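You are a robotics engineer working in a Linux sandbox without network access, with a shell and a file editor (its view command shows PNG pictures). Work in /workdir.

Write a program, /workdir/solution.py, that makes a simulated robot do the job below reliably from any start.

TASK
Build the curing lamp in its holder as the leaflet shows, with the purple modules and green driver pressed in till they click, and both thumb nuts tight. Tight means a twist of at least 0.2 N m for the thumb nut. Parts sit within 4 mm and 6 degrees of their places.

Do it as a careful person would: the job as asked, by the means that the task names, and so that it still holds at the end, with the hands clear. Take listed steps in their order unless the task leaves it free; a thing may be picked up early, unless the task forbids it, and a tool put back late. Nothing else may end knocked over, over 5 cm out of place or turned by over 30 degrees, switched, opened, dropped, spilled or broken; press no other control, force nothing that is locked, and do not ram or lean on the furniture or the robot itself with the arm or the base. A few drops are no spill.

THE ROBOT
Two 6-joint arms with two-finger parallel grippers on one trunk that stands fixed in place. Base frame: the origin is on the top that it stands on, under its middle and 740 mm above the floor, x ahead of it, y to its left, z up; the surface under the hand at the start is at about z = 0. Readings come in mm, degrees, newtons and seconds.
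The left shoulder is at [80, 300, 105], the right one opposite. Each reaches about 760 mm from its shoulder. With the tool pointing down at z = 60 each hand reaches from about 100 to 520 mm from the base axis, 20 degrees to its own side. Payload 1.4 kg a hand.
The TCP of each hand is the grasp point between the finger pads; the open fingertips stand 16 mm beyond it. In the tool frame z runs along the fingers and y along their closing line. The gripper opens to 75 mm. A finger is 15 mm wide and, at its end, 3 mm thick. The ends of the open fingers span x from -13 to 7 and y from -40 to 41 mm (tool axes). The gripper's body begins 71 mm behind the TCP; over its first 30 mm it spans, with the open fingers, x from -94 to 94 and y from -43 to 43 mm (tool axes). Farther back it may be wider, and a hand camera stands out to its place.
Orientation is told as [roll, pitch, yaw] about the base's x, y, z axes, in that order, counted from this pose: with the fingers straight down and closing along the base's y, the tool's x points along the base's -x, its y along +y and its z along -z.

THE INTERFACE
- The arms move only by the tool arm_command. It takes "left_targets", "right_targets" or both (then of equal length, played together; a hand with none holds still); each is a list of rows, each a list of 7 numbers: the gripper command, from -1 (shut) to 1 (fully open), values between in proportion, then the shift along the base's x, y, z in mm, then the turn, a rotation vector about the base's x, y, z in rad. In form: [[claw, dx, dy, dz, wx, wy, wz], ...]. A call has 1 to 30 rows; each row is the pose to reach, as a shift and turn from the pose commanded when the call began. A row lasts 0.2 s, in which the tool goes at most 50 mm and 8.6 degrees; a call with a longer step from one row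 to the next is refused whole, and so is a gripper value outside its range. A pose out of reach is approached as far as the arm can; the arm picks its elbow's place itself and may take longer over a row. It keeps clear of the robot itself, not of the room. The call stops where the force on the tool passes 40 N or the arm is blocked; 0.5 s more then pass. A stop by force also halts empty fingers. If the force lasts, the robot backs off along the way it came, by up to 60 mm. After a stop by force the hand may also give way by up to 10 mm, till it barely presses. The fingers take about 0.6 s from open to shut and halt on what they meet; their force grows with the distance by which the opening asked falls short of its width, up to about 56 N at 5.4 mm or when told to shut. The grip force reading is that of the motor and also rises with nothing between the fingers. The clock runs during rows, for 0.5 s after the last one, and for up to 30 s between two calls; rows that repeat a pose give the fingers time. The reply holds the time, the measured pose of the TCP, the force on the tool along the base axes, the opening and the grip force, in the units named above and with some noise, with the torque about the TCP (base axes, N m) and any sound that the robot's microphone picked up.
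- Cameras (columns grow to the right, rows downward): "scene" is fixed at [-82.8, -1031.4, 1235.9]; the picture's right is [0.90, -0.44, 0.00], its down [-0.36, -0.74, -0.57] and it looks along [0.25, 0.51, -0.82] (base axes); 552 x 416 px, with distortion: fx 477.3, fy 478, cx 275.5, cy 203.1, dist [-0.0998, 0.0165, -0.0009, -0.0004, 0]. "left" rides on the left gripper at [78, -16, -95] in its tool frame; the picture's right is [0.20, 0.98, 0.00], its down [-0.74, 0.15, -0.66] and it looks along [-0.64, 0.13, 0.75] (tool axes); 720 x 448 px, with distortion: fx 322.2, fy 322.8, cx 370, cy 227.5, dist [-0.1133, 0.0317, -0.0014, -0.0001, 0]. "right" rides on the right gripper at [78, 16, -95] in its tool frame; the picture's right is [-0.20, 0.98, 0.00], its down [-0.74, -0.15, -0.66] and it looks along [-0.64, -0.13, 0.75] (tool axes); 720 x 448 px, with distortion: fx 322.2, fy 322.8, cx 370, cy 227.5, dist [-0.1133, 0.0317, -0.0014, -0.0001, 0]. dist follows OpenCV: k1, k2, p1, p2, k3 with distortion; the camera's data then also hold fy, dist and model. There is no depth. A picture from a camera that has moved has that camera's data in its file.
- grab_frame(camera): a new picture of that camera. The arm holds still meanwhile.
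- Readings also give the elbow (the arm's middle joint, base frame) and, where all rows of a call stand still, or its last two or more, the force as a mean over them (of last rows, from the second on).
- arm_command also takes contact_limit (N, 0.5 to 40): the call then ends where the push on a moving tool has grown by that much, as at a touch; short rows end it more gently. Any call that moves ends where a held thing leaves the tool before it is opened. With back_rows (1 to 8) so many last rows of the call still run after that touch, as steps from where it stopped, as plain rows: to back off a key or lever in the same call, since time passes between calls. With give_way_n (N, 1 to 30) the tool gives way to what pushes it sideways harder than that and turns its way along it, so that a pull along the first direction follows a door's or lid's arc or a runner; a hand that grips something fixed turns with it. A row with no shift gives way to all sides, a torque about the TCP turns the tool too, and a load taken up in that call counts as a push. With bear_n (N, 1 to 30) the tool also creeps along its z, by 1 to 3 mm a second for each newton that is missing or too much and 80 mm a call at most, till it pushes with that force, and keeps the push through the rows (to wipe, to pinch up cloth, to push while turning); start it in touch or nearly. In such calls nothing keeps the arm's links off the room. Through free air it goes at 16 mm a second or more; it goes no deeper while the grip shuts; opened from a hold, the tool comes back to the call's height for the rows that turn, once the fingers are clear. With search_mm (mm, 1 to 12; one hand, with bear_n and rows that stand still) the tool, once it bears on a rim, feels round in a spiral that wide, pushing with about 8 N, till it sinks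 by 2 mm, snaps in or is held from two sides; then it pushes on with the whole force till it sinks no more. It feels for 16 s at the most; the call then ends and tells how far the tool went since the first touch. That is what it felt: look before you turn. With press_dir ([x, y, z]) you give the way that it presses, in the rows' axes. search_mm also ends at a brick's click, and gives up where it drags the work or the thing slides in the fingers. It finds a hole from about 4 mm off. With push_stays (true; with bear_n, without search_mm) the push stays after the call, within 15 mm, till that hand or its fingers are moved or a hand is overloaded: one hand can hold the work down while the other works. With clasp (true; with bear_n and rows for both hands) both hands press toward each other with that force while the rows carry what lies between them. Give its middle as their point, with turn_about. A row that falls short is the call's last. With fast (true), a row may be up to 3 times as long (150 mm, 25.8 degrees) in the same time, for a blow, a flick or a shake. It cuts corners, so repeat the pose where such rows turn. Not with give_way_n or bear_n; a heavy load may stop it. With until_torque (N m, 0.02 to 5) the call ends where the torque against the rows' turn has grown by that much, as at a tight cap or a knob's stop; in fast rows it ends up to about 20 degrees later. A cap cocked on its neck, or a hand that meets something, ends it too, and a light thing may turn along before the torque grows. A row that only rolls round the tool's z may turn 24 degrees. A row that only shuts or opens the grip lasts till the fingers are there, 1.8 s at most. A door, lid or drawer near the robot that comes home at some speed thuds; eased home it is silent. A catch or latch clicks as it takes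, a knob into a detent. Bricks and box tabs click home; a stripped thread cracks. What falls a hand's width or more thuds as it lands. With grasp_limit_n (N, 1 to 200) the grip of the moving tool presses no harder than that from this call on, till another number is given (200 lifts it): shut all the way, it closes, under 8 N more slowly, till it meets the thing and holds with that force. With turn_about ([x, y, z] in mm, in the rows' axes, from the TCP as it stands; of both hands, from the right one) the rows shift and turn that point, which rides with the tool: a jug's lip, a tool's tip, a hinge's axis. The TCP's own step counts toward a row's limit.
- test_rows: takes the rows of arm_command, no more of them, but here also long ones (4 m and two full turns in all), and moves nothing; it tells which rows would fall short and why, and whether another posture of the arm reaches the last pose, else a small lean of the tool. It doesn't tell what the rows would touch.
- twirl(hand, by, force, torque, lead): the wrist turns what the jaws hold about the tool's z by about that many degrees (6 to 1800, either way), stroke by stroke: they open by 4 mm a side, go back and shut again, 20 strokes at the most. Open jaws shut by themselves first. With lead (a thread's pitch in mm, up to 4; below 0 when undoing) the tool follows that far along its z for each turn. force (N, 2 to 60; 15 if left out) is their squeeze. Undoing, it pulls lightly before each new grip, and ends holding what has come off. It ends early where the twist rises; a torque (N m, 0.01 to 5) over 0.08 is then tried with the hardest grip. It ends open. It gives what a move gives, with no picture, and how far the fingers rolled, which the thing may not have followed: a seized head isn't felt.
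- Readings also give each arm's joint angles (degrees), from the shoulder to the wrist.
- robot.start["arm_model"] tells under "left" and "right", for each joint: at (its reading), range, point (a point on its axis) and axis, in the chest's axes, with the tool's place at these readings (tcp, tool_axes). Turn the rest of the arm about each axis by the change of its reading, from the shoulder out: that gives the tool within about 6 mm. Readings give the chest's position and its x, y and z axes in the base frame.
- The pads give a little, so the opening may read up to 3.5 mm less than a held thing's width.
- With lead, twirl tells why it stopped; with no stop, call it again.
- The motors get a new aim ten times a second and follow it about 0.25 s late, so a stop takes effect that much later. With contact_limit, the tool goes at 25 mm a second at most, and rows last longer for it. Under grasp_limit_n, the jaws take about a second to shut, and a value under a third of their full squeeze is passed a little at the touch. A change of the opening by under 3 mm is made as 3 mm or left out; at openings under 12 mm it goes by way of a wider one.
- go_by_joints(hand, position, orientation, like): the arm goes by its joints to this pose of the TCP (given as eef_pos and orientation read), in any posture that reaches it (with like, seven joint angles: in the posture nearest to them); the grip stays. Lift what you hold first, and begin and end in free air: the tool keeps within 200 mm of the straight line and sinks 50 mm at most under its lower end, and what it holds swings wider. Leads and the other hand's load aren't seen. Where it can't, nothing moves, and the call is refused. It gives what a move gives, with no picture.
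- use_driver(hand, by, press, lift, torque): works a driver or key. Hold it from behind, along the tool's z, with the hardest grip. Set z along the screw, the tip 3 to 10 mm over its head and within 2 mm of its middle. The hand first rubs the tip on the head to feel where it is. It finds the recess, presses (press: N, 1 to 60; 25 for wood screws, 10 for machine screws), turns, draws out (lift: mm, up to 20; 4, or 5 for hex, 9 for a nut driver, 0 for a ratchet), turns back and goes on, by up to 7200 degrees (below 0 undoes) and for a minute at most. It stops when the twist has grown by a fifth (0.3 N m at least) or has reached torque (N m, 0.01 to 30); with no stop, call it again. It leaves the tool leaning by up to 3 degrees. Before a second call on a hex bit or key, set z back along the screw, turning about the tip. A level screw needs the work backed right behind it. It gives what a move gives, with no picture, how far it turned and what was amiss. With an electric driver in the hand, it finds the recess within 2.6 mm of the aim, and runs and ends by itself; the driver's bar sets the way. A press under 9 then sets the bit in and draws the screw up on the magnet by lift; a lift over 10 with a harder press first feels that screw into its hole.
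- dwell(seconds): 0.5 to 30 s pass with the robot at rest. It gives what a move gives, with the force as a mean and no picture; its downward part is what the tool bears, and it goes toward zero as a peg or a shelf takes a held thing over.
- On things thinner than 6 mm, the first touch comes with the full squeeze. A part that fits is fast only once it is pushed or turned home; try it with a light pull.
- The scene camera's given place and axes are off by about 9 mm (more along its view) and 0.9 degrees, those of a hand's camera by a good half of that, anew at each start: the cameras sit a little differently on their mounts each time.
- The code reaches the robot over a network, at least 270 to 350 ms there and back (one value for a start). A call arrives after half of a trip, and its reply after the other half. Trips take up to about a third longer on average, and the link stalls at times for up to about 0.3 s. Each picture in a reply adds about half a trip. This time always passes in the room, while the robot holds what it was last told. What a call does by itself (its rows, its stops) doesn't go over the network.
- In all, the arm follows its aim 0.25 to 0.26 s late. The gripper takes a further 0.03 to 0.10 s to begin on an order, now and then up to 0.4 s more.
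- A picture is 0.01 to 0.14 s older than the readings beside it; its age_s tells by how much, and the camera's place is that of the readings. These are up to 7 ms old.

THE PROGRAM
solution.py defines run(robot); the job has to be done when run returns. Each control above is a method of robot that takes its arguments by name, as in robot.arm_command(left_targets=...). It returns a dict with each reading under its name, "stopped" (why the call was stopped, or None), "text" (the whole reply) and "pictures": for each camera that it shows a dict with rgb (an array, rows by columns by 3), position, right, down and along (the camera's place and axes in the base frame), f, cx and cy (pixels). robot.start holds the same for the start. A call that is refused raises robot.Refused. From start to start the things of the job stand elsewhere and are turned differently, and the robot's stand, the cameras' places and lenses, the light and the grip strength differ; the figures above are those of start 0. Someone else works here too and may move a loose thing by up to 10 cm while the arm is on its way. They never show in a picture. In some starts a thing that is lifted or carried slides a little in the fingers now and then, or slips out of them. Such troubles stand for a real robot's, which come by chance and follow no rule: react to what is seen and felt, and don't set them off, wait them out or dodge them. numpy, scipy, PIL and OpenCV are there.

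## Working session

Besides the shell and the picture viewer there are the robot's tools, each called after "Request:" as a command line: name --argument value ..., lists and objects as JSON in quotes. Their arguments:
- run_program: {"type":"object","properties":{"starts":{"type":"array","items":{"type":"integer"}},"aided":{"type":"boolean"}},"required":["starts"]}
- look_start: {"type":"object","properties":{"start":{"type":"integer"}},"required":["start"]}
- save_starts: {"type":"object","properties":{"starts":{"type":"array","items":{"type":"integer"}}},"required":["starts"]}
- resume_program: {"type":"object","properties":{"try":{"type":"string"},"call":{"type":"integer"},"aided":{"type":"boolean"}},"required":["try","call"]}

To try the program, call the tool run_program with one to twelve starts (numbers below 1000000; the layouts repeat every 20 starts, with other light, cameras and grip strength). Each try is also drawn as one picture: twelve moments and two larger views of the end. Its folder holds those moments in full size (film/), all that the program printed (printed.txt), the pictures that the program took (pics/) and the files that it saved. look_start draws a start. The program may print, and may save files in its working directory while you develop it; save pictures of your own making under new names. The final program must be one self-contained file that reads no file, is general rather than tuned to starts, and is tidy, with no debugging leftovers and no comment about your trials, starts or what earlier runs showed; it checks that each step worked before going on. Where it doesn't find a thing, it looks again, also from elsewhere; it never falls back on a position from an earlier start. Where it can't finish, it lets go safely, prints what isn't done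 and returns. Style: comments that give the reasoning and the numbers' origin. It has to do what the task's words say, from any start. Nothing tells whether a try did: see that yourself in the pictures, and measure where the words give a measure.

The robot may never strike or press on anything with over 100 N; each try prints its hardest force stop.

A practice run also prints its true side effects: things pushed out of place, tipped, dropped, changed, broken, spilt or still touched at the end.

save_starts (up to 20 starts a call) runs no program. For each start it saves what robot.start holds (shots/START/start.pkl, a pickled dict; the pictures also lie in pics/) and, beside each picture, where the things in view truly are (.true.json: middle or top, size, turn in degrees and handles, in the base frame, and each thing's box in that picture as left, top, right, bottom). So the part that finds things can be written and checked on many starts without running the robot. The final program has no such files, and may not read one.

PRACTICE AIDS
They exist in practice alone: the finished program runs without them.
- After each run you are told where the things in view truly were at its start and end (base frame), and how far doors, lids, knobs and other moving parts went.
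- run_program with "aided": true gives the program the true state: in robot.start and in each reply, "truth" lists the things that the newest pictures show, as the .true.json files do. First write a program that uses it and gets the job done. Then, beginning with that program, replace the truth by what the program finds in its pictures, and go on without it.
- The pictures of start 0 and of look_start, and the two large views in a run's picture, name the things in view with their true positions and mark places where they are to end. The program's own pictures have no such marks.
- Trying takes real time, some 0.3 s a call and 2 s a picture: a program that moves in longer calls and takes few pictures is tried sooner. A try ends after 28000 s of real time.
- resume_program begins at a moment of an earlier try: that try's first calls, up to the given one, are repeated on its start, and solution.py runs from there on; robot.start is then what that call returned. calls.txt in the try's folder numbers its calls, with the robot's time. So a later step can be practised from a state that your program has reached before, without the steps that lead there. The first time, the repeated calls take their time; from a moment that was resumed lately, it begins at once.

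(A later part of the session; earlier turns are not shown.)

```bash
cd /workdir && cat src/b_shape.py src/c_parts.py
```

```text
# ---------------------------------------------------------------------------
# Shapes: what a thing fills, and the edges by which a camera knows it
# ---------------------------------------------------------------------------

# Colour weights (red, green, blue). An edge names the weights whose sum rises
# as one steps over it, out of the thing or the mark.
DARK = np.array([1, 1, 1]) / 3
BRIGHT = -DARK
GOLD = np.array([-0.5, -0.3, 0.8])
BRASS = np.array([0.0, 0.15, 0.85])  # darker than the hood and less blue than all else
ORANGE = np.array([-0.8, 0.0, 0.8])
PURPLE = np.array([-0.5, 1.0, -0.5])
GREEN = np.array([0.6, -1.0, 0.4])
ON_BLUE = np.array([-0.8, 0.0, 0.8])
PALE = np.array([0.0, -0.2, -0.8])
ANY = np.zeros(3)  # a step of either sign and any colour


class Shape:
    """Convex solids and sample points on edges, in the thing's own frame.

    A sample has a place, a tangent, an outward direction, the normals of the
    two faces that meet there, and colour weights. It shows as an outline where
    just one of the faces is turned to the eye. A mark on a face gives that
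    face's normal and a zero vector, so the same rule serves for both.
    """

    def __init__(self, spacing=4.0, one_colour=True):
        self.spacing, self.one_colour = spacing, one_colour
        self.samples = np.zeros((0, 6, 3))
        self.solids = []
        self.corners = []
        self.rollers = []

    def add(self, *fields):
        self.samples = np.concatenate([self.samples, np.stack(np.broadcast_arrays(*fields), 1)])

    def line(self, start, end, face, other, colour, out=None):
        start, end = np.array(start, float), np.array(end, float)
        length = np.linalg.norm(end - start)
        count = max(2, int(length / self.spacing))
        margin = min(0.3, 1.5 / length)  # corners are blurred in a picture
        along = np.linspace(margin, 1 - margin, count)[:, None]
        out = face + other if out is None else out
        self.add(start + along * (end - start), (end - start) / length, out, face, other, colour)

    def circle(self, middle, radius, colour, face=Z, hollow=False, mark=False):
        """The edge between a flat face and a round wall, or a round mark."""
        count = max(12, int(2 * np.pi * radius / self.spacing))
        angle = np.arange(count)[:, None] * 2 * np.pi / count
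        first = Z if abs(face[2]) < 0.5 else Y
        radial = np.cos(angle) * np.cross(first, face) + np.sin(angle) * first
        wall = -radial if hollow else radial
        self.add(middle + radius * radial, np.cross(face, radial), wall if mark else wall + face,
                 face, 0 * wall if mark else wall, colour)

    def rectangle(self, middle, half, colour, face=Z, hollow=False, mark=False):
        """The same for a level rectangle."""
        for out, across in ((X, Y), (-X, Y), (Y, X), (-Y, X)):
            centre = middle + out * (np.abs(out[:2]) @ half)
            reach = across * (across[:2] @ half)
            wall = -out if hollow else out
            self.line(centre - reach, centre + reach, face, 0 * wall if mark else wall, colour,
                      wall if mark else None)

    def fill(self, corners, colour=None):
        """Adds the convex hull of the corners as a solid, and with a colour its edges too."""
        corners = np.array(corners, float)
        hull = ConvexHull(corners)
        planes = hull.equations
        self.solids.append(planes[np.unique(planes.round(4) + 0.0, axis=0, return_index=True)[1]])
        self.corners.append(corners)
        if colour is None:
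            return
        for face, neighbours in enumerate(hull.neighbors):
            for opposite, other in enumerate(neighbours):
                if other > face and planes[face, :3] @ planes[other, :3] < 0.9999:
                    start, end = corners[np.sort(np.delete(hull.simplices[face], opposite))]
                    self.line(start, end, planes[face, :3], planes[other, :3], colour)

    def box(self, low, high, colour=None):
        self.fill([np.where(pick, high, low) for pick in np.ndindex(2, 2, 2)], colour)

    def roller(self, start, end, radius, colour=None, ends=True, solid=True):
        """A cylinder. Where its sides show depends on the eye, so they are kept apart."""
        start, end = np.array(start, float), np.array(end, float)
        axis = unit(end - start)
        if solid:
            angle = np.arange(12)[:, None] * np.pi / 6
            first = Z if abs(axis[2]) < 0.5 else Y
            ring = radius * (np.cos(angle) * np.cross(first, axis) + np.sin(angle) * first)
            self.fill(np.r_[start + ring, end + ring])
        if colour is not None:
            self.rollers.append((start, end, radius, colour))
            if ends:
                self.circle(start, radius, colour, -axis)
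                self.circle(end, radius, colour, axis)

    def seen_from(self, eye):
        """Samples that show from this eye: places, tangents, outward directions, colours."""
        sides = Shape(self.spacing)
        for start, end, radius, colour in self.rollers:
            axis = unit(end - start)
            across = eye - start - axis * dot(eye - start, axis)
            share = min(radius / np.linalg.norm(across), 1.0)
            toward = unit(across)
            for sign in (-1, 1):
                out = share * toward + sign * np.sqrt(1 - share ** 2) * np.cross(axis, toward)
                sides.line(start + radius * out, end + radius * out, toward, -toward, colour, out)
        place, tangent, out, face, other, colour = np.concatenate([self.samples, sides.samples]).transpose(1, 0, 2)
        keep = (dot(face, eye - place) > 0) != (dot(other, eye - place) > 0)
        place, tangent, out, face, other, colour = (a[keep] for a in (place, tangent, out, face, other, colour))
        # A mark only needs a free view. On a thing of one colour an outline also
        # needs something else behind it, or it has no contrast.
        mark = ~other.any(axis=1) | (not self.one_colour)
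        beside = unit(np.cross(tangent, eye - place))
        beside *= np.sign(dot(beside, out))[:, None]
        probe = np.where(mark[:, None], place + 0.5 * unit(eye - place), place + beside)
        keep = ~self.blocks(eye, probe, np.where(mark, 1.0, 9.0))
        return place[keep], tangent[keep], beside[keep], colour[keep]

    def blocks(self, eye, points, reach=1.0, margin=0.0):
        """Whether the line of sight to each point (reach: how far along it) meets a solid."""
        hidden = np.zeros(len(points), bool)
        for planes in self.solids:
            room = margin - planes[:, :3] @ eye - planes[:, 3]
            rate = (points - eye) @ planes[:, :3].T
            cross = room / np.where(np.abs(rate) < 1e-9, 1e-9, rate)
            enter = np.where(rate <= -1e-9, cross, 0).max(axis=1, initial=0)
            leave = np.where(rate > -1e-9, cross, np.inf).min(axis=1)
            hidden |= enter < np.minimum(leave, reach)
        return hidden

    @cached_property
    def points(self):
        """Corners and points on edges, for checks of clearance."""
        return np.concatenate(self.corners + [self.samples[:, 0]])

    def distance(self, points):
        """Distance of points from the solids; below zero inside, and never too large."""
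        return np.min([(points @ planes[:, :3].T + planes[:, 3]).max(axis=-1) for planes in self.solids], axis=0)


class Assembly:
    """Several shapes that act as one. members lists (shape, pose)."""

    def __init__(self, *members):
        self.members = list(members)

    def seen_from(self, eye):
        found = []
        for member in self.members:
            shape, pose = member
            place, tangent, out, colour = shape.seen_from(apply(inverse(pose), eye))
            place = apply(pose, place)
            keep = ~Assembly(*(other for other in self.members if other is not member)).blocks(eye, place, margin=0.3)
            found.append([a[keep] for a in (place, tangent @ pose[:3, :3].T, out @ pose[:3, :3].T, colour)])
        return [np.concatenate(field) for field in zip(*found)]

    def blocks(self, eye, points, margin=0.0):
        hidden = np.zeros(len(points), bool)
        for shape, pose in self.members:
            back = inverse(pose)
            hidden |= shape.blocks(apply(back, eye), apply(back, points), margin=margin)
        return hidden

    @property
    def points(self):
        return np.concatenate([apply(pose, shape.points) for shape, pose in self.members])

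    def distance(self, points):
        return np.min([shape.distance(apply(inverse(pose), points)) for shape, pose in self.members], axis=0)


# ---------------------------------------------------------------------------
# The lamp, its parts and the hand. Sizes are measured from the hand cameras'
# pictures. A part's origin is the middle of its foot, with y along its length.
# ---------------------------------------------------------------------------

DECK = 45.7                     # top of the finned base above the table
TRAY_FLOOR = 4.0
MIDDLE = 25.0                   # middle socket, from the middle of the base
SOCKETS = (MIDDLE - 40, MIDDLE, MIDDLE + 40)
STUDS = (MIDDLE - 78, MIDDLE + 78)
STUD_TOP = 113.0
DRIVER_SOCKET = -100.0


def at(x, y, z):
    return np.array([x, y, z], float)


def lamp_shape(holder):
    shape = Shape(3, one_colour=False)
    shape.box((-27.3, -124, 5), (27.3, 124, DECK - 0.1))
    shape.box((-44.5, -159.5, 0.3), (44.5, 159.5, 5))
    for y in SOCKETS:
        middle = at(0, y, DECK)
        for radius, hollow in ((7.83, False), (4.76, True)):
            shape.circle(middle + 0.2 * Z, radius, GOLD, hollow=hollow, mark=True)
        for radius, hollow in ((15.96, False), (12.75, True)):
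            shape.circle(middle, radius, DARK, -Z, hollow)
            shape.circle(middle + 3.5 * Z, radius, DARK, Z, hollow)
    middle = at(0, DRIVER_SOCKET, DECK)
    for half, hollow in (((25.67, 16.5), False), ((22.85, 14.03), True)):
        shape.rectangle(middle, np.array(half), DARK, -Z, hollow)
        shape.rectangle(middle + 4.6 * Z, np.array(half), DARK, Z, hollow)
    for x in (-10.5, 10.5):
        shape.rectangle(middle + at(x, 0, 0.2), np.array([2.42, 6.9]), GOLD, mark=True)
    for y in STUDS:
        shape.roller((0, y, DECK), (0, y, STUD_TOP), 2.95, ANY, ends=False)
        shape.circle(at(0, y, STUD_TOP), 2.6, ANY)
    if holder:
        shape.spacing = 6
        shape.rectangle(5.4 * Z, np.array([45.0, 159.85]), ON_BLUE)
        shape.rectangle(0 * Z, np.array([45.0, 159.85]), ON_BLUE, -Z)
    return shape


def holder_shape():
    """Roughly what the empty lamp hides."""
    shape = Shape()
    shape.box((-45, -160, 0), (45, 160, 6))
    shape.box((-38, -138, 0), (38, 138, 22))
    shape.box((-30, -126, 0), (30, 126, DECK + 4))
    return shape


def module_shape():
    shape = Shape(2)
    shape.roller(0.8 * Z, 13.1 * Z, 11.81, PURPLE)  # the outline lies on the chamfers
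    shape.circle(13.9 * Z, 8.53, BRIGHT, mark=True)
    return shape


def reflector_shape():
    shape = Shape(2)
    shape.roller(0 * Z, 27.8 * Z, 16.5, ANY, ends=False)
    shape.circle(-0.4 * Z, 16.5, ANY, -Z)
    for radius in (16.5, 14.9):
        shape.circle(27.85 * Z, radius, ANY, mark=True)
    return shape


def nut_shape():
    shape = Shape(2)
    shape.roller(0 * Z, 6.2 * Z, 7.0)
    shape.roller(6.2 * Z, 15.45 * Z, 13.0, BRASS)
    shape.circle(15.5 * Z, 3.4, DARK, mark=True)
    return shape


def driver_shape():
    shape = Shape(2.5)
    shape.box((-21.6, -12.6, 0.7), (21.6, 12.6, 35.65), GREEN)  # the outline lies on the rounded edges
    for slot in range(-3, 4):
        shape.rectangle(at(5 * slot, 0, 36.2), np.array([1.0, 9.0]), DARK, mark=True)
    return shape


def housing_shape():
    shape = Shape(3)
    for side in (-1, 1):
        shape.box((-24.95, side * 68.2, 0), (24.95, side * 91.9, 56), DARK)
        shape.box((-24.95, side * 61.15, 0), (24.95, side * 68.2, 37.25), DARK)
        shape.box((side * 20, -61.15, 0), (side * 24.95, 61.15, 35.3), DARK)
        for cheek in (-1, 1):
            shape.box((cheek * 10.8, side * 61.15, 37.25), (cheek * 24.95, side * 68.2, 56), DARK)
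        shape.circle(at(0, side * 78, 56), 3.96, DARK, mark=True)
    return shape


def hood_shape():
    shape = Shape(3)
    for side in (-1, 1):
        shape.box((-24.9, side * 58, 19.45), (24.9, side * 91.9, 23.85), ORANGE)
        shape.box((side * 12, -58, 19.45), (side * 24.9, 58, 23.85), ORANGE)
        shape.box((side * 20.8, -59.2, 0), (side * 25, 59.2, 19.45), ORANGE)
        shape.circle(at(0, side * 78, 23.85), 3.86, DARK, mark=True)
    return shape


def lens_shape():
    shape = Shape(2)
    shape.roller((0, -66.7, 10), (0, 66.7, 10), 9.86, PALE)
    return shape


def finger_shape(opening):
    """Both fingers in the tool's frame: wedges whose side toward the camera is upright."""
    shape = Shape(1.5)
    # Cross sections: z, the two ends in x, and the two faces in y beyond half the opening.
    sections = ((15.95, (6.2, -5.7), (-0.1, 2.8)), (-10.7, (6.2, -29.1), (0.7, 7.55)),
                (-48.0, (6.2, -62.3), (3.25, 23.1)))
    for side in (-1, 1):
        corners = [[(x, side * (opening / 2 + y), z) for x in xs for y in ys] for z, xs, ys in sections]
        shape.fill(corners[0] + corners[1], DARK)
        shape.fill(corners[1] + corners[2], DARK)
    x, _, z = shape.samples[:, 0].T
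    shape.samples = shape.samples[(z > -47) & (x > -42) & (np.abs(z + 10.7) > 0.01)]  # the rest is hidden
    return shape


@lru_cache(maxsize=None)
def hand_shape(opening):
    """The fingers with their slides, the gripper's body and the wrist."""
    shape = finger_shape(opening)
    for side in (-1, 1):
        shape.box((-72, side * opening / 2, -47), (8, side * (opening / 2 + 27), -62))
    shape.box((-94, -66, -60), (10, 66, -110))
    shape.box((-94, -50, -110), (10, 50, -270))
    return shape


def camera_shape():
    shape = Shape()
    shape.fill([(x, y, z) for x, z in ((10, -110), (62, -105), (95, -79), (110, -98), (77, -135), (10, -150))
                for y in (-42, 42)])
    return shape
```

```bash
cd /workdir && cat src/d_picture.py src/f_view.py
```

```text
# ---------------------------------------------------------------------------
# Pictures, and fitting a shape to one
# ---------------------------------------------------------------------------

def sample(image, pixels, method=cv2.INTER_LINEAR):
    return cv2.remap(image, pixels.astype(np.float32), None, method, borderMode=cv2.BORDER_REPLICATE)


def weigh(step, colour):
    return np.where(colour.any(axis=-1), dot(step, colour), np.sqrt((step ** 2).mean(axis=-1)))


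def lattice(spans, pitches):
    """All points of a grid round zero."""
    lines = [pitch * np.arange(-round(span / pitch), round(span / pitch) + 1) for span, pitch in zip(spans, pitches)]
    return np.stack(np.meshgrid(*lines), axis=-1).reshape(-1, len(lines))


class Picture:
    """A picture with its lens. Points are given in the camera's own frame."""

    def __init__(self, data):
        self.rgb = data['rgb'].astype(np.float32)
        # Differences of logarithms hold in any brightness and colour cast; 10 levels calm the grain.
        self.tone = np.log(cv2.GaussianBlur(self.rgb, (0, 0), 0.8) + 10)
        self.size = np.array(self.rgb.shape[1::-1])
        self.focal = np.array([data['f'], data.get('fy', data['f'])])
        self.centre = np.array([data['cx'], data['cy']])
        self.lens = data.get('dist', np.zeros(5))
        axes = np.array([data['right'], data['down'], data['along']]).T
        self.told = frame(data['position'], Rotation.from_matrix(axes).as_matrix())

    def bend(self, flat):
        k1, k2, p1, p2, k3 = self.lens
        x, y = flat[..., 0], flat[..., 1]
        r2 = np.minimum(x * x + y * y, 3.0)  # the polynomial only holds inside the picture
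        gain = 1 + r2 * (k1 + r2 * (k2 + r2 * k3))
        return np.stack([x * gain + 2 * p1 * x * y + p2 * (r2 + 2 * x * x),
                         y * gain + 2 * p2 * x * y + p1 * (r2 + 2 * y * y)], axis=-1)

    def pixels(self, points):
        flat = np.clip(points[..., :2] / np.maximum(points[..., 2:], 1e-3), -9, 9)
        return self.bend(flat) * self.focal + self.centre

    def rays(self, pixels):
        bent = (np.asarray(pixels, float) - self.centre) / self.focal
        flat = bent.copy()
        for _ in range(10):
            flat += bent - self.bend(flat)
        return np.concatenate([flat, np.ones_like(flat[..., :1])], axis=-1)

    def inside(self, pixels, border=4):
        return np.all((pixels > border) & (pixels < self.size - 1 - border), axis=-1)

    def outline(self, shape, pose, covers):
        """The shape's samples that this picture should show, with pixels and normals.

        covers lists (shape, pose) of what may stand in the way, in the camera's frame too.
        """
        place, tangent, out, colour = shape.seen_from(inverse(pose)[:3, 3])
        points = apply(pose, place)
        pixels = self.pixels(points)
        keep = self.inside(pixels) & (points[:, 2] > 15)
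        for cover, where in covers:
            back = inverse(where)
            keep[keep] = ~cover.blocks(back[:3, 3], apply(back, points[keep]), margin=1.0)
        place, tangent, out, colour, pixels = (a[keep] for a in (place, tangent, out, colour, pixels))
        along = unit(self.pixels(apply(pose, place + 0.1 * tangent)) - pixels)
        normal = along[:, ::-1] * [-1, 1]
        normal *= np.sign(dot(normal, self.pixels(apply(pose, place + 0.1 * out)) - pixels))[:, None]
        return place, pixels, normal, colour

    def find_edges(self, pixels, normal, colour, reach):
        """Offset along each normal of the best step of the right colour, and its height."""
        pitch = 0.5
        offsets = np.arange(-reach - 1.5, reach + 1.6, pitch)
        spots = (pixels[:, None, None] + offsets[:, None, None] * normal[:, None, None]
                 + np.array([-1.5, 0, 1.5])[:, None] * (normal[:, ::-1] * [-1, 1])[:, None, None])
        profile = sample(self.rgb, spots.reshape(len(pixels), -1, 2), cv2.INTER_CUBIC)
        profile = profile.reshape(len(pixels), -1, 3, 3).mean(axis=2)
        rise, offsets = weigh(profile[:, 4:] - profile[:, :-4], colour[:, None]), offsets[2:-2]
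        peak = (rise[:, 1:-1] >= rise[:, :-2]) & (rise[:, 1:-1] > rise[:, 2:]) & (rise[:, 1:-1] > 0)
        # The root keeps a strong edge far off from outbidding a fair one close by.
        merit = peak * np.sqrt(np.abs(rise[:, 1:-1])) * np.exp(-0.5 * (offsets[1:-1] / reach) ** 2)
        row, best = np.arange(len(pixels)), merit.argmax(axis=1) + 1
        before, height, after = rise[row, best - 1], rise[row, best], rise[row, best + 1]
        fine = np.clip(0.5 * (before - after) / (before - 2 * height + after - 1e-9), -0.5, 0.5)
        return offsets[best] + pitch * fine, np.where(peak.any(axis=1), height, 0)

    def slide(self, shape, pose, covers, shifts, gap):
        """Tries the shape at each shift; returns the best contrast across its edges and that pose."""
        place, pixels, normal, colour = self.outline(shape, pose, covers)
        some = np.arange(len(place))
        if np.linalg.matrix_rank(shifts) == 1:  # edges that run along the shifts tell nothing
            some = some[np.abs(dot(normal, unit(self.pixels(apply(pose, place) + unit(shifts[0])) - pixels))) > 0.6]
        if len(some) < 6:
            return -1.0, pose
        some = some[np.linspace(0, len(some) - 1, min(len(some), 90)).astype(int)]
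        pixels = self.pixels(apply(pose, place[some]) + shifts[:, None])
        step = sample(self.tone, pixels + gap * normal[some]) - sample(self.tone, pixels - gap * normal[some])
        contrast = np.tanh(weigh(step, colour[some]) / 0.3).mean(axis=1)  # no single edge may outbid the rest
        return contrast.max(), shifted(pose, shifts[contrast.argmax()])


class Fit:
    """A shape's pose in a picture's camera frame, from its edges and what was expected.

    spread gives the standard deviations of the expectation (mm and degrees, in
    the shape's axes). The result holds the pose, the information that the
    edges alone gave (with the step to their own optimum weighted by it), and
    the share of the expected edges that were there.
    """

    MIN_STEP = 4.0  # grey levels; the grain of the cameras stays below this
    NOISE = 1.5     # px a sample; far above its scatter, as neighbours err alike

    def __init__(self, picture, shape, expected, spread, covers=(), reach=6, start=None):
        self.pose = expected if start is None else start
        self.information, self.pull = np.zeros((6, 6)), np.zeros(6)
        self.share, self.count = 0.0, 0
        prior = np.diag(1 / np.asarray(spread, float) ** 2)
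        for span in [r for r in (20, 14, 9, 6, 4, 3) if r <= reach] + [2, 2]:
            place, pixels, normal, colour = picture.outline(shape, self.pose, covers)
            if len(place) < 8:
                self.share, self.count = 0.0, 0
                return
            offset, height = picture.find_edges(pixels, normal, colour, span)
            trust = np.clip(height / self.MIN_STEP - 1, 0, 2) / 2
            goal = pixels + offset[:, None] * normal
            slope = np.stack([dot(picture.pixels(apply(self.pose @ nudge(step), place)) - pixels, normal) / 0.01
                              for step in 0.01 * np.eye(6)], axis=1)
            for scale in (span, span / 2, span / 4, span / 4):
                miss = dot(goal - picture.pixels(apply(self.pose, place)), normal)
                weight = trust / (1 + (miss / scale) ** 2) ** 2 / self.NOISE ** 2
                self.information = slope.T @ (slope * weight[:, None])
                self.pull = slope.T @ (weight * miss)
                step = np.linalg.solve(self.information + prior,
                                       self.pull - prior @ step_of(inverse(expected) @ self.pose))
                self.pose = self.pose @ nudge(step)
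                self.pull -= self.information @ step
        self.found = (trust > 0) & (np.abs(miss) < 1.0)
        self.place, self.goal, self.normal, self.miss, self.trust = place, goal, normal, miss, trust
        self.count = int(self.found.sum())
        self.share = self.count / len(place)


# ---------------------------------------------------------------------------
# Views from the hand cameras, and the calibration that they give
# ---------------------------------------------------------------------------

LAMP, BASE, HOLDER, CAMERA = lamp_shape(holder=True), lamp_shape(holder=False), holder_shape(), camera_shape()


class View:
    """A picture and the arm's state when it was taken."""

    PITCH = 1.5                               # mm a cell in maps of the table
    BENCH = ((20, 560), (-900, 800))          # x and y of all that the hands can reach

    def __init__(self, arm, data):
        self.arm, self.picture = arm, Picture(data)
        self.joints, self.opening = arm.joints, round(arm['grip_width'], 1)
        self.held = [(arm.load.shape, arm.load.grip)] if arm.load else []

    def camera(self):
        return self.arm.pose(self.joints) @ self.arm.mount()

    def hand_covers(self):
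        tool = inverse(self.arm.mount())
        return [(hand_shape(self.opening), tool)] + [(shape, tool @ grip) for shape, grip in self.held]

    def covers(self, things):
        back = inverse(self.camera())
        return self.hand_covers() + [(thing.shape, back @ thing.pose) for thing in things]

    @cached_property
    def clear(self):
        """Pixels that the hand and its load leave free."""
        columns, rows = self.picture.size
        rays = self.picture.rays(np.stack(np.meshgrid(np.arange(2, columns, 4), np.arange(2, rows, 4)), axis=-1))
        hidden = np.zeros(rays.shape[:2], bool)
        for shape, pose in self.hand_covers():
            back = inverse(pose)
            hidden |= shape.blocks(back[:3, 3], apply(back, 300 * rays.reshape(-1, 3)), margin=1.5).reshape(hidden.shape)
        return cv2.resize((~hidden).astype(np.float32), (columns, rows), interpolation=cv2.INTER_NEAREST)

    def from_above(self, image, height):
        """The image laid onto a level plane: the map, which of its cells were seen, and their places."""
        x, y = np.meshgrid(*(np.arange(*ends, self.PITCH) for ends in self.BENCH))
        places = np.stack([x, y, np.full(x.shape, height)], axis=-1)
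        points = apply(inverse(self.camera()), places)
        pixels = self.picture.pixels(points)
        seen = self.picture.inside(pixels) & (points[..., 2] > 15) & (sample(self.clear, pixels) > 0.5)
        left, top, width, depth = cv2.boundingRect(seen.astype(np.uint8))
        window = np.s_[top:top + depth + 1, left:left + width + 1]
        return sample(image, pixels[window]), seen[window], places[window]


def mean_over(values, seen, region):
    """Mean of the seen cells in a region round each cell, and the share of it that was seen."""
    region = region.astype(np.float32) / region.sum()
    share = cv2.filter2D(seen.astype(np.float32), -1, region, borderType=cv2.BORDER_CONSTANT)
    return cv2.filter2D(values * seen, -1, region, borderType=cv2.BORDER_CONSTANT) / (share + 1e-4), share


def ring(inner, outer):
    offsets = View.PITCH * np.arange(-int(outer / View.PITCH), int(outer / View.PITCH) + 1)
    radius = np.hypot(*np.meshgrid(offsets, offsets))
    return (radius >= inner) & (radius <= outer)


def peaks(score, least, apart, most):
    """Indices of the highest cells, at least so many mm apart."""
    size = 2 * int(apart / View.PITCH) + 1
    cells = np.argwhere((score > least) & (score == cv2.dilate(score, np.ones((size, size)))))
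    return [tuple(cell) for cell in cells[np.argsort(-score[tuple(cells.T)])][:most]]


def find_fingers(view):
    """The tool's frame as the camera sees it, which tells how the camera sits on the hand."""
    shape, pose = finger_shape(view.opening), inverse(view.arm.seat)
    for spans, pitches, gap in (((16, 16, 24), (1.5, 1.5, 4), 5), ((2, 2, 5), (0.5, 0.5, 1), 2.5)):
        pose = view.picture.slide(shape, pose, [], lattice(spans, pitches), gap)[1]
    return Fit(view.picture, shape, inverse(view.arm.seat), Calibration.MOUNT, start=pose)


def find_lamp(view):
    """The empty base, by the row of three black rings on its bright top. Needs no calibration."""
    tone, seen, places = view.from_above(view.picture.tone.mean(axis=2), DECK + 2)
    (inside, _), (band, share), (outside, _) = (mean_over(tone, seen, ring(*radii))
                                                for radii in ((0, 10), (12.5, 16), (19, 23)))
    score = (np.minimum(inside, outside) - band) * (share > 0.8)
    rings = [places[cell] for cell in peaks(score, 0.3, 15, 12)]
    camera, fits = view.camera(), []
    for first, middle, last in permutations(rings, 3):
        scale = 80 / np.linalg.norm(last - first)
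        if 0.8 < scale < 1.25 and np.linalg.norm((first + last) / 2 - middle) < 4:
            # A row that looks too short is farther away than was thought.
            place = camera[:3, 3] + scale * (middle - camera[:3, 3])
            yaw = bearing(last - first) - 90
            pose = start = inverse(camera) @ upright(place, yaw) @ frame(-at(0, MIDDLE, DECK + 2))
            for reach in (4, 9):
                fit = Fit(view.picture, LAMP, pose, (15, 15, 15, 4, 4, 4), view.hand_covers(), reach, start)
                start = fit.pose
            fits.append(fit)
    return max(fits, key=lambda fit: fit.share, default=None)


class Calibration:
    """Both arms' errors and the lamp's pose, by least squares over all views of the lamp.

    The readings are some degrees off, mostly through constant errors of the
    joints. The lamp is fixed and its shape is known, so it serves as the gauge.
    """

    # Standard deviations, mm and degrees.
    FOOT = (4, 4, 3, 0.8, 0.8, 0.8)
    JOINTS = (2,) * 6
    MOUNT = (6, 6, 6, 0.4, 0.4, 0.4)
    SLACK = np.array([0.15, 0.08, 0.08, 0.1, 0.12, 0.1])  # what differs from one view to the next
    ON_TABLE = (500, 500, 0.1, 0.02, 0.02, 90)

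    def __init__(self, arms):
        self.arms, self.lamp = arms, None
        self.fingers, self.sightings = [], []

    def add_lamp(self, view, fit):
        if self.lamp is None:
            pose = view.camera() @ fit.pose
            self.lamp = upright(pose[:3, 3] * [1, 1, 0], yaw_of(pose))
        self.sightings.append((view.arm, view.joints, fit))
        for _ in range(5):
            if self.adjust() < 0.3:
                break

    def add_fingers(self, view, fit):
        self.fingers.append((view.arm, fit))
        for _ in range(3):
            self.adjust()

    def columns(self, arm):
        return 6 + 18 * self.arms.index(arm) + np.arange(18)

    def weigh(self, arm, joints, fit):
        """A sighting's slopes by the unknowns, its information and its pull."""
        *links, tool = arm.frames(joints)
        camera, back = tool @ arm.mount(), inverse(self.lamp)
        hinges = np.stack([carry(back @ link)[:, 3:] @ axis for link, axis in zip(links, Linkage.AXES)], axis=1)
        slope = np.c_[np.eye(6), -carry(back @ arm.base() @ frame(arm.linkage.foot)), -hinges, -carry(back @ camera)]
        blur = np.linalg.inv(np.eye(6) + fit.information @ (hinges * self.SLACK ** 2) @ hinges.T)
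        pull = blur @ (fit.pull - fit.information @ step_of(inverse(camera @ fit.pose) @ self.lamp))
        return slope, blur @ fit.information, pull

    def adjust(self):
        """One Gauss-Newton step; returns its size."""
        lamp = np.eye(4) if self.lamp is None else self.lamp
        level = step_of(inverse(upright(lamp[:3, 3] * [1, 1, 0], yaw_of(lamp))) @ lamp)
        weights = 1 / np.array(self.ON_TABLE + (self.FOOT + self.JOINTS + self.MOUNT) * 2) ** 2
        normal, total = np.diag(weights), -weights * np.concatenate([level] + [arm.errors for arm in self.arms])
        terms = []
        for arm, fit in self.fingers:
            pull = fit.pull - fit.information @ step_of(inverse(arm.mount() @ fit.pose))
            terms.append((self.columns(arm)[12:], -carry(arm.mount()), fit.information, pull))
        for arm, joints, fit in self.sightings:
            terms.append((np.r_[:6, self.columns(arm)], *self.weigh(arm, joints, fit)))
        for columns, slope, information, pull in terms:
            normal[np.ix_(columns, columns)] += slope.T @ information @ slope
            total[columns] += slope.T @ pull
        step = np.linalg.solve(normal, total)
        for arm in self.arms:
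            arm.errors = arm.errors + step[self.columns(arm)]
        if self.lamp is not None:
            self.lamp = self.lamp @ nudge(step[:6])
        return np.abs(step).max()
```

```bash
cd /workdir && cat src/g_plan.py src/h_find.py src/xlib.py dev.py pv.py src/x4.py mkx.sh
```

```text
# ---------------------------------------------------------------------------
# Kinds of part, and the choice of arm and grasp
# ---------------------------------------------------------------------------


class Kind:
    """What the job needs to know of a kind of part.

    size: along x, y and z. colour: weights whose sum is lower on its top than round it.
    tip: height of the fingertips over the foot in a grasp, so that they clear what the
    part goes into. guide: height over its seat at which that begins to guide it.
    weight: in N, from how far it makes the arm sag. grasps: yaws of the hand to the
    part, none if it is round. squeeze: in N; thin walls get less than the full grip.
    """

    def __init__(self, name, shape, size, colour, tip, guide, weight, grasps=(), squeeze=200):
        self.name, self.shape, self.size, self.colour = name, shape, np.array(size, float), colour
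        self.tip, self.guide, self.weight, self.squeeze = tip, guide, weight, squeeze
        self.round, self.grasps = not grasps, grasps or (0,)
        self.turns = range(0, 360, 15 if self.round else 180)  # all look alike


MODULE = Kind('light module', module_shape(), (24, 24, 14), PURPLE, 8, 3.5, 0.1)
DRIVER = Kind('driver', driver_shape(), (44, 26, 36), GREEN, 16, 4.6, 0.6, (0, 90))
REFLECTOR = Kind('reflector', reflector_shape(), (33, 33, 28), BRIGHT, 14, 9.5, 0.2, squeeze=30)
HOUSING = Kind('housing', housing_shape(), (50, 184, 56), DARK, 15, STUD_TOP - DECK, 2.6, (90,))
LENS = Kind('rod lens', lens_shape(), (20, 135, 20), BRIGHT, 4.5, 18.75, 1.0, (90,))
HOOD = Kind('hood', hood_shape(), (50, 184, 24), ORANGE, 7, 19, 0.6, (90,))
NUT = Kind('thumb nut', nut_shape(), (26, 26, 16), GOLD, 7, 2, 0.3)


# The leaflet's steps: the kind of part and its seat, along the base and up.
STEPS = ([(MODULE, y, DECK) for y in SOCKETS] + [(DRIVER, DRIVER_SOCKET, DECK)]
         + [(REFLECTOR, y, 50.5) for y in SOCKETS]
         + [(HOUSING, MIDDLE, DECK), (LENS, MIDDLE, 82), (HOOD, MIDDLE, 83)]
         + [(NUT, y, STUD_TOP - 0.5) for y in STUDS])


class Thing:
    def __init__(self, shape, pose):
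        self.shape, self.pose = shape, pose


class Part(Thing):
    """A part, and how well it was seen. grip is its pose in the tool's frame while it is held."""

    def __init__(self, kind, pose, merit=0.0):
        super().__init__(kind.shape, pose)
        self.kind, self.merit, self.grip = kind, merit, None


class Grasp:
    """The tool's pose in a part's frame. The hand may lean about the closing line, which adds reach."""

    def __init__(self, kind, yaw, lean):
        self.kind, self.lean = kind, lean
        self.width = kind.size[0 if yaw else 1]
        self.opening = min(self.width + 18, 75)
        # The part's axis passes the middle of the pads' share of it, 10 mm from the tips at most.
        pose = hand_at(0 * Z, yaw, lean)
        pads = apply(pose, (0, 0, 16 - min(kind.size[2] - kind.tip, 20) / 2))
        self.pose = shifted(pose, at(-pads[0], -pads[1], kind.tip - apply(pose, (6.2, 0, 16))[2]))


def clearance(tool, opening, things):
    """Least distance of the hand and its camera from the things, and from the table."""
    hand, back = hand_shape(opening), inverse(tool)
    least = min(20, apply(tool, CAMERA.points)[:, 2].min() - 20)
    tips = apply(tool, hand.points[hand.points[:, 2] > 0])
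    for thing in things:
        points = apply(back @ thing.pose, thing.shape.points)
        points = points[(np.abs(points[:, 0]) < 130) & (np.abs(points[:, 1]) < 90)]
        if len(points):
            least = min(least, hand.distance(points).min(), CAMERA.distance(points).min(),
                        thing.shape.distance(apply(inverse(thing.pose), tips)).min())
    return least


def effort(arm, tool, opening, lift, things):
    """A cost for holding a part in this pose: infinite where the hand can't be, high where it is tight."""
    postures = [arm.solve(shifted(tool, height * Z)) for height in (0, lift)]
    room = min(arm.linkage.room(joints) for joints in postures)
    # Nearer than this to the swivel, the hand or its camera would meet the arm's own foot.
    inner = np.linalg.norm((apply(tool, [(0, 0, 0), (100, 0, -90), (-90, 0, -90)]) - arm.linkage.foot)[:, :2], axis=1)
    if room < 2 or inner.min() < 90:
        return np.inf
    gap = clearance(tool, opening, things)
    if gap < 1.5:
        return np.inf
    return 30 / gap + 10 / room + 200 / (inner.min() - 80) + abs(postures[0][5]) / 100


def easiest(arm, pose, grasp, opening, lift, things):
    """The best of a part's equivalent poses for this grasp, with its cost."""
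    poses = [pose @ upright(0 * Z, yaw) for yaw in grasp.kind.turns]
    costs = [effort(arm, turned @ grasp.pose, opening, lift, things) for turned in poses]
    return min(costs), poses[np.argmin(costs)]


class Transfer:
    """One way to take a part from where it stands to a goal."""

    def __init__(self, arm, grasp, part, goal, guide, things):
        self.arm, self.grasp, self.part, self.goal = arm, grasp, part, None
        self.cost, self.origin = easiest(arm, part.pose, grasp, grasp.opening, 15, things)
        if self.cost < np.inf:
            cost, self.goal = easiest(arm, goal, grasp, grasp.width + 10, guide + 6, things)
            self.cost += cost + (grasp.lean / 8) ** 2


def best_transfer(arms, part, goal, guide, things):
    ways = [Transfer(arm, Grasp(part.kind, yaw, lean), part, goal, guide, things)
            for arm in arms for yaw in part.kind.grasps for lean in range(0, 31, 6)]
    return min(ways, key=lambda way: way.cost)


# ---------------------------------------------------------------------------
# Finding the parts
# ---------------------------------------------------------------------------


SIGHT = 480  # mm; farther off, the small parts are under 20 pixels wide


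def patch(kind, yaw):
    """For the map cells round a part: how far each is outside its outline, and on which side of its length."""
    cells = int((np.linalg.norm(kind.size[:2]) / 2 + 8) / View.PITCH)
    offsets = np.stack(np.meshgrid(*[View.PITCH * np.arange(-cells, cells + 1)] * 2), axis=-1) @ turn(Z * yaw * DEG)[:2, :2]
    if kind.round:
        return np.linalg.norm(offsets, axis=-1) - kind.size[0] / 2, offsets[..., 0] > 0
    return (np.abs(offsets) - kind.size[:2] / 2).max(axis=-1), offsets[..., 0] > 0


def suggest(view, kind, lamp):
    """Poses at which the picture has a patch of the part's colour and outline."""
    foot = TRAY_FLOOR + (8 if kind is LENS else 0)  # the lens lies in its cradle
    top = foot + kind.size[2] * (1 if kind.round else 0.6)
    tone, seen, places = view.from_above(view.picture.tone @ kind.colour.astype(np.float32), top)
    eye, back = view.camera()[:3, 3], inverse(lamp.pose)
    wanted = seen & (np.linalg.norm(places - eye, axis=-1) < SIGHT)
    wanted[wanted] = ~HOLDER.blocks(apply(back, eye), apply(back, places[wanted]))
    yaws, scores = range(0, 1 if kind.round else 180, 15), []
    for yaw in yaws:
        outside, side = patch(kind, yaw)
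        depth = 2.5 if kind is REFLECTOR else 10  # only a reflector's rim is sure to be bright
        core, share = mean_over(tone, seen, (outside <= 0) & (outside > -depth))
        bands = [mean_over(tone, seen, (outside > 2) & (outside < 8) & half)[0] for half in (side, ~side)]
        scores.append(((np.minimum(*bands) if kind is LENS else np.mean(bands, axis=0)) - core) * (share > 0.7) * wanted)
    best = np.argmax(scores, axis=0)
    return [upright(places[cell] * [1, 1, 0] + foot * Z, yaws[best[cell]])
            for cell in peaks(np.max(scores, axis=0), 0.1, 15, 12 if kind.round else 4)]


def refine(picture, kind, start, spread, covers, slack):
    """Fits a part's edges from a close start. slack: how far a long one may be off lengthwise."""
    fit = Fit(picture, kind.shape, start, spread, covers, 6)
    if kind.size[1] > 100:  # the long edges have outvoted the ends so far
        along = lattice((0, slack, 0), (1, 0.4, 1)) @ fit.pose[:3, :3].T
        fit = Fit(picture, kind.shape, picture.slide(kind.shape, fit.pose, covers, along, 1.5)[1], spread, covers, 3)
    return fit


def fit_standing(view, kind, pose, things, span, twist=0):
    """Fits a part that stands upright within span mm and twist degrees of a pose."""
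    camera, covers = view.camera(), view.covers(things)
    pose, pitch = inverse(camera) @ pose, 0 if kind.round else 500 / kind.size[1]  # degrees for 4 mm at its ends
    for span, fineness, twist in ((span, 2, twist), (2, 0.7, pitch / 2)):
        shifts = lattice((span, span, 0), (fineness,) * 3) @ camera[:3, :3]
        yaws = lattice([twist], [pitch * fineness / 2])[:, 0] if pitch else [0]
        pose = max((view.picture.slide(kind.shape, pose @ upright(0 * Z, yaw), covers, shifts, 1 + fineness) for yaw in yaws),
                   key=lambda tried: tried[0])[1]
    return refine(view.picture, kind, pose, (6, 6, 5, 1, 1, 0.01 if kind.round else 5), covers, 14)


def evidence(fit, picture):
    """The share of edges found, on that one of the part's four sides on which it is least."""
    if not fit.count:
        return 0.0
    along = unit(picture.pixels(apply(fit.pose, fit.place + Y)) - picture.pixels(apply(fit.pose, fit.place)))
    sides = np.round(np.arctan2(dot(fit.normal, along[:, ::-1] * [-1, 1]), dot(fit.normal, along)) / DEG / 90) % 4
    return min(fit.found[sides == side].sum() / ((sides == side).sum() + 1) for side in range(4))


def fit_held(view, part):
    """Fits the part in the hand. Between flat pads it can slide along them and swing about their closing line."""
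    tool, covers = inverse(view.arm.mount()), view.hand_covers()[:1]
    shifts, tries = lattice((8, 0, 8), (1, 1, 1)) @ tool[:3, :3].T, []
    for swing in range(-12, 13, 4):
        swung = tool @ frame(8 * Z, turn(Y * swing * DEG)) @ frame(-8 * Z) @ part.grip
        contrast, pose = view.picture.slide(part.shape, swung, covers, shifts, 2)
        moved = np.linalg.norm(pose[:3, 3] - swung[:3, 3])
        tries.append((contrast - 0.01 * moved - 0.01 * abs(swing), pose))
    across = np.abs(part.grip[1, :3])
    spread = np.r_[2.5 - 2 * across, 0.7 + 2 * across] * [1, 1, 1, 1, 1, 0.01 if part.kind.round else 1]
    return refine(view.picture, part.kind, max(tries, key=lambda tried: tried[0])[1], spread, covers, 8)


def fit_lamp(view, lamp, things, span):
    """Fits the lamp within span mm of where it is thought to be."""
    camera, covers = view.camera(), view.covers(things)
    expected = inverse(camera) @ lamp.pose
    shifts = lattice((span, span, span / 2), (1, 1, 1.5)) @ camera[:3, :3]
    start = view.picture.slide(lamp.shape, expected, covers, shifts, 1.5)[1]
    return Fit(view.picture, lamp.shape, expected, span * np.array([0.35, 0.35, 0.3, 0.04, 0.04, 0.09]), covers, 4, start)


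def level(pose):
    return upright(pose[:3, 3], yaw_of(pose))


def find_parts(view, kind, lamp):
    """The parts of a kind that stand on the trays or the table."""
    camera, parts = view.camera(), []
    span, twist = (6, 0) if kind.round else (10, 90) if kind is DRIVER else (24, 15)  # how far a patch may be off
    for pose in suggest(view, kind, lamp):
        fit = fit_standing(view, kind, pose, [lamp], span, twist)
        found, sure = camera @ fit.pose, evidence(fit, view.picture)
        note('find', kind.name, fit.share, sure, fit.count, found, np.linalg.norm(fit.pose[:3, 3]))  #DBG
        # Far out stands the leaflet, whose drawings look like the parts.
        least = 0.35 if found[0, 3] < 445 else 0.55
        if fit.share > 0.6 and sure > least and fit.count > 30 and abs(found[2, 3] - pose[2, 3]) < 12:
            parts.append(Part(kind, level(found), sure - np.linalg.norm(fit.pose[:3, 3]) / 400))
    return parts
import pickle,io,os,time
np.set_printoptions(precision=1,suppress=True,linewidth=200)
LOG=[];CALLS=[0];SPY=[None];OUT=[]
KIND={'light module':MODULE,'reflector':REFLECTOR,'thumb nut':NUT,'driver block':DRIVER,'lamp housing':HOUSING,'glare hood':HOOD,'rod lens':LENS}
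class Spy:
    def __init__(s,robot): s.r=robot;s.start=robot.start;s.Refused=robot.Refused;s.truth=robot.start.get('truth');SPY[0]=s;s.clock=0;s.job=None;LOG.append(('start',robot.start))
    def __getattr__(s,n):
        def f(**k):
            t=time.time();r=getattr(s.r,n)(**k);CALLS[0]+=1;s.clock=r.get('clock',s.clock)
            if r.get('truth'): s.truth=r['truth']
            LOG.append(('call',CALLS[0],n,k,{a:b for a,b in r.items() if a!='pictures'},time.time()-t))
            extra=[l for l in r['text'].split('\n') if not l.startswith(('left','right','clock','chest'))]
            if extra and n!='grab_frame' and extra!=['heard: snap']: say('!!',CALLS[0],'|'.join(extra)[:200])
            if n=='grab_frame':
                j=s.job;a=j.link.arms[k['camera']=='left']
                LOG.append(['pic',a.side,'',dict(call=CALLS[0],reply={q:b for q,b in j.link.reply.items() if q!='pictures'},joints=a.joints.copy(),errors=a.errors.copy(),lamp=None if j.lamp is None else j.lamp.pose,done=len(STEPS)-len(j.steps),load=None if a.load is None else (a.load.kind.name,a.load.grip),loose=[(p.kind.name,p.pose) for p in j.loose]),r['pictures'][a.side],r.get('truth')])
            return r
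        return f
def say(*a):
    with open('say.txt','a') as f: print(*[np.round(x,2) if isinstance(x,float) else np.array(x) if isinstance(x,list) and x and isinstance(x[0],float) else x for x in a],file=f)
def note(*a): LOG.append(('note',CALLS[0])+a)
def mark(tag): [l for l in LOG if l[0]=='pic'][-1][2]=tag
def stamp(): return f'call {CALLS[0]} t {SPY[0].clock} cpu {time.process_time():.0f}'
def true_near(pose,kind,job=None,arm=None):
    if SPY[0].truth is None: return ''
    if job: job.look(arm)
    c=[k for k in SPY[0].truth if KIND.get(k['name']) is kind]
    if not c: return 'unseen'
    k=min(c,key=lambda k:np.linalg.norm(np.array(k['centre'][:2])-pose[:2,3]));return 'TRUE',k['centre'],k['yaw'],k['tilt'],k['foot_top_z'][0]
SHARED={n:globals()[n] for n in 'MODULE DRIVER REFLECTOR HOUSING LENS HOOD NUT BASE LAMP CAMERA'.split()}
SHARED.update({n+'.shape':k.shape for n,k in list(SHARED.items())[:7]})
def save(job):
    class P(pickle.Pickler):
        def persistent_id(s,o):
            if isinstance(o,Spy): return 'robot'
            if isinstance(o,type) and globals().get(o.__name__) is o and o.__module__==Spy.__module__: return o.__name__
            for n,v in SHARED.items():
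                if v is o: return n
    with open(f's{CALLS[0]}.pkl','wb') as f: P(f).dump((CALLS[0],job))
def restore(job,robot):
    if RESUME:
        class U(pickle.Unpickler):
            def persistent_load(s,p): return robot if p=='robot' else SHARED.get(p) or globals()[p]
        CALLS[0],job=U(open(RESUME,'rb')).load()
    robot.job=job;return job
def finish(job):
    LOG.append(('end',[a.errors for a in job.link.arms],job.calibration.lamp))
    pickle.dump(LOG,open('log.pkl','wb'));print('left',len(job.steps),stamp())
import pickle,json,glob,sys,time
def note(*a): pass
say=mark=note
for _f in 'a_geom b_shape c_parts d_picture e_arm e_arm2 f_view g_plan h_find'.split(): exec(compile(open(f'/workdir/src/{_f}.py').read(),_f,'exec'))
from mont import mont
np.set_printoptions(precision=2,suppress=True,linewidth=200)
class Fake:
    def __init__(s,start): s.start=start
KIND={'light module':MODULE,'reflector':REFLECTOR,'thumb nut':NUT,'driver block':DRIVER,'lamp housing':HOUSING,'glare hood':HOOD,'rod lens':LENS}
KIND.update({k.name:k for k in list(KIND.values())})
def truepose(k): return upright((*k['centre'][:2],0 if k['name']=='finned lamp base' else k['foot_top_z'][0]),k['yaw']+(0 if k['name']=='rod lens' else 90))
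def log(run): return pickle.load(open(glob.glob(f'/workdir/runs/{run}*')[-1]+'/log.pkl','rb'))
def views(run,final=True):
    L=log(run);start=L[0][1]
    if 'arm_model' not in start or len(start.get('pictures',{}))<3: start=log(L[-1][3])[0][1]
    link=Link(Fake(start));V=[]
    for a,e in zip(link.arms,L[-1][1]): a.errors=e
    for l in L:
        if l[0]!='pic': continue
        d=l[3];link.reply=d['reply'];a=link.arms[l[1]=='left'];a.joints=d['joints'];a.load=None
        if d['load']: a.load=Part(KIND[d['load'][0]],None);a.load.grip=d['load'][1]
        v=View(a,l[4]);v.tag,v.truth,v.d,v.part,v.call=l[2],l[5],d,a.load,d['call']
        v.lamp=Thing(Assembly((BASE,np.eye(4)),*[(k.shape,frame((0,y,z-5.5*(k is NUT)))) for k,y,z in STEPS[:d['done']]]),L[-1][2] if d['lamp'] is None else d['lamp'])
        v.kind=STEPS[min(d['done'],11)][0];V.append(v)
    return V
def draw(v,fits=(),box=(0,0,720,448),sc=1,shapes=()):
    im=cv2.resize((255*(v.picture.rgb[box[1]:box[3],box[0]:box[2],::-1]/255)**.75).astype(np.uint8),None,fx=sc,fy=sc,interpolation=cv2.INTER_CUBIC)
    def dots(P,cols):
        for p,c in zip(P,cols): cv2.circle(im,tuple(np.round(((p-box[:2]+.5)*sc-.5)*8).astype(int)),8,c,-1,cv2.LINE_AA,3)
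    for f in fits:
        if f.count: dots(v.picture.pixels(apply(f.pose,f.place)),[(0,255,0) if ok else (0,0,255) for ok in f.found])
    for s,p in shapes:
        P=v.picture.outline(s,p,[])[1];dots(P,[(0,255,255)]*len(P))
    return im
from dev import *
run,tags=sys.argv[1:3];cols=int(sys.argv[3]) if len(sys.argv)>3 else 3
V=[v for v in views(run) if v.tag in tags.split(',') or str(v.call) in tags.split(',')]
box=eval(sys.argv[4]) if len(sys.argv)>4 else (160,20,580,320);sc=float(sys.argv[5]) if len(sys.argv)>5 else 1
mont([draw(v,(),box,sc) for v in V],'v/a.png',cols,labels=[f'{v.call} {v.tag}' for v in V])
def run(robot):
    robot=Spy(robot);link=Link(robot);arm=link.arms[0];rng=np.random.default_rng(0)
    SW=np.array([.7,.7,1,-1.5,.9,.9])
    for r,lean in ((240,0),(380,6),(480,12)):
        P0=arm.vantage(-65,r,70,lean);arm.travel(P0)
        lag=np.array([.3,.15,.38,.3,.35,.32])+np.array([0,1.2,.3,0,0,0])*r/1000
        for name,n,f in (('fast',4,1),('slow',8,1),('wide',8,1.6)):
          E=[];TR=[]
          for k in range(3):
            trim=.7*lag*np.sign(SW);e=[]
            for i in range(3):
                P=shifted(P0,rng.uniform(-1.5,1.5,3));w=arm.nearest(P)
                arm.send([w-SW*f-trim]*2+list(w+trim-SW*f*np.r_[np.linspace(1,0,n+1),0][:,None]))
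                e.append(turn(Z*65*DEG)@(arm.pose()-arm.pose(w))[:3,3]);trim=trim+.8*(w-arm.joints);TR.append(trim)
            W=[arm.nearest(shifted(P,-h*Z)) for h in (1,2,3,4,4)];arm.send(W+trim);e.append(turn(Z*65*DEG)@(arm.pose()-arm.pose(W[-1]))[:3,3])
            E.append(e)
          say(r,name,*np.sqrt((np.array(E)**2).mean(0)),'trim',100*np.mean(TR,0).round(2),100*np.std(TR,0).round(2),arm.joints)
#!/bin/sh
cd /workdir/src; (cat a_geom.py b_shape.py c_parts.py d_picture.py e_arm.py e_arm2.py f_view.py g_plan.py h_find.py; echo "RESUME=''"; cat xlib.py $1.py) > ../solution.py
```

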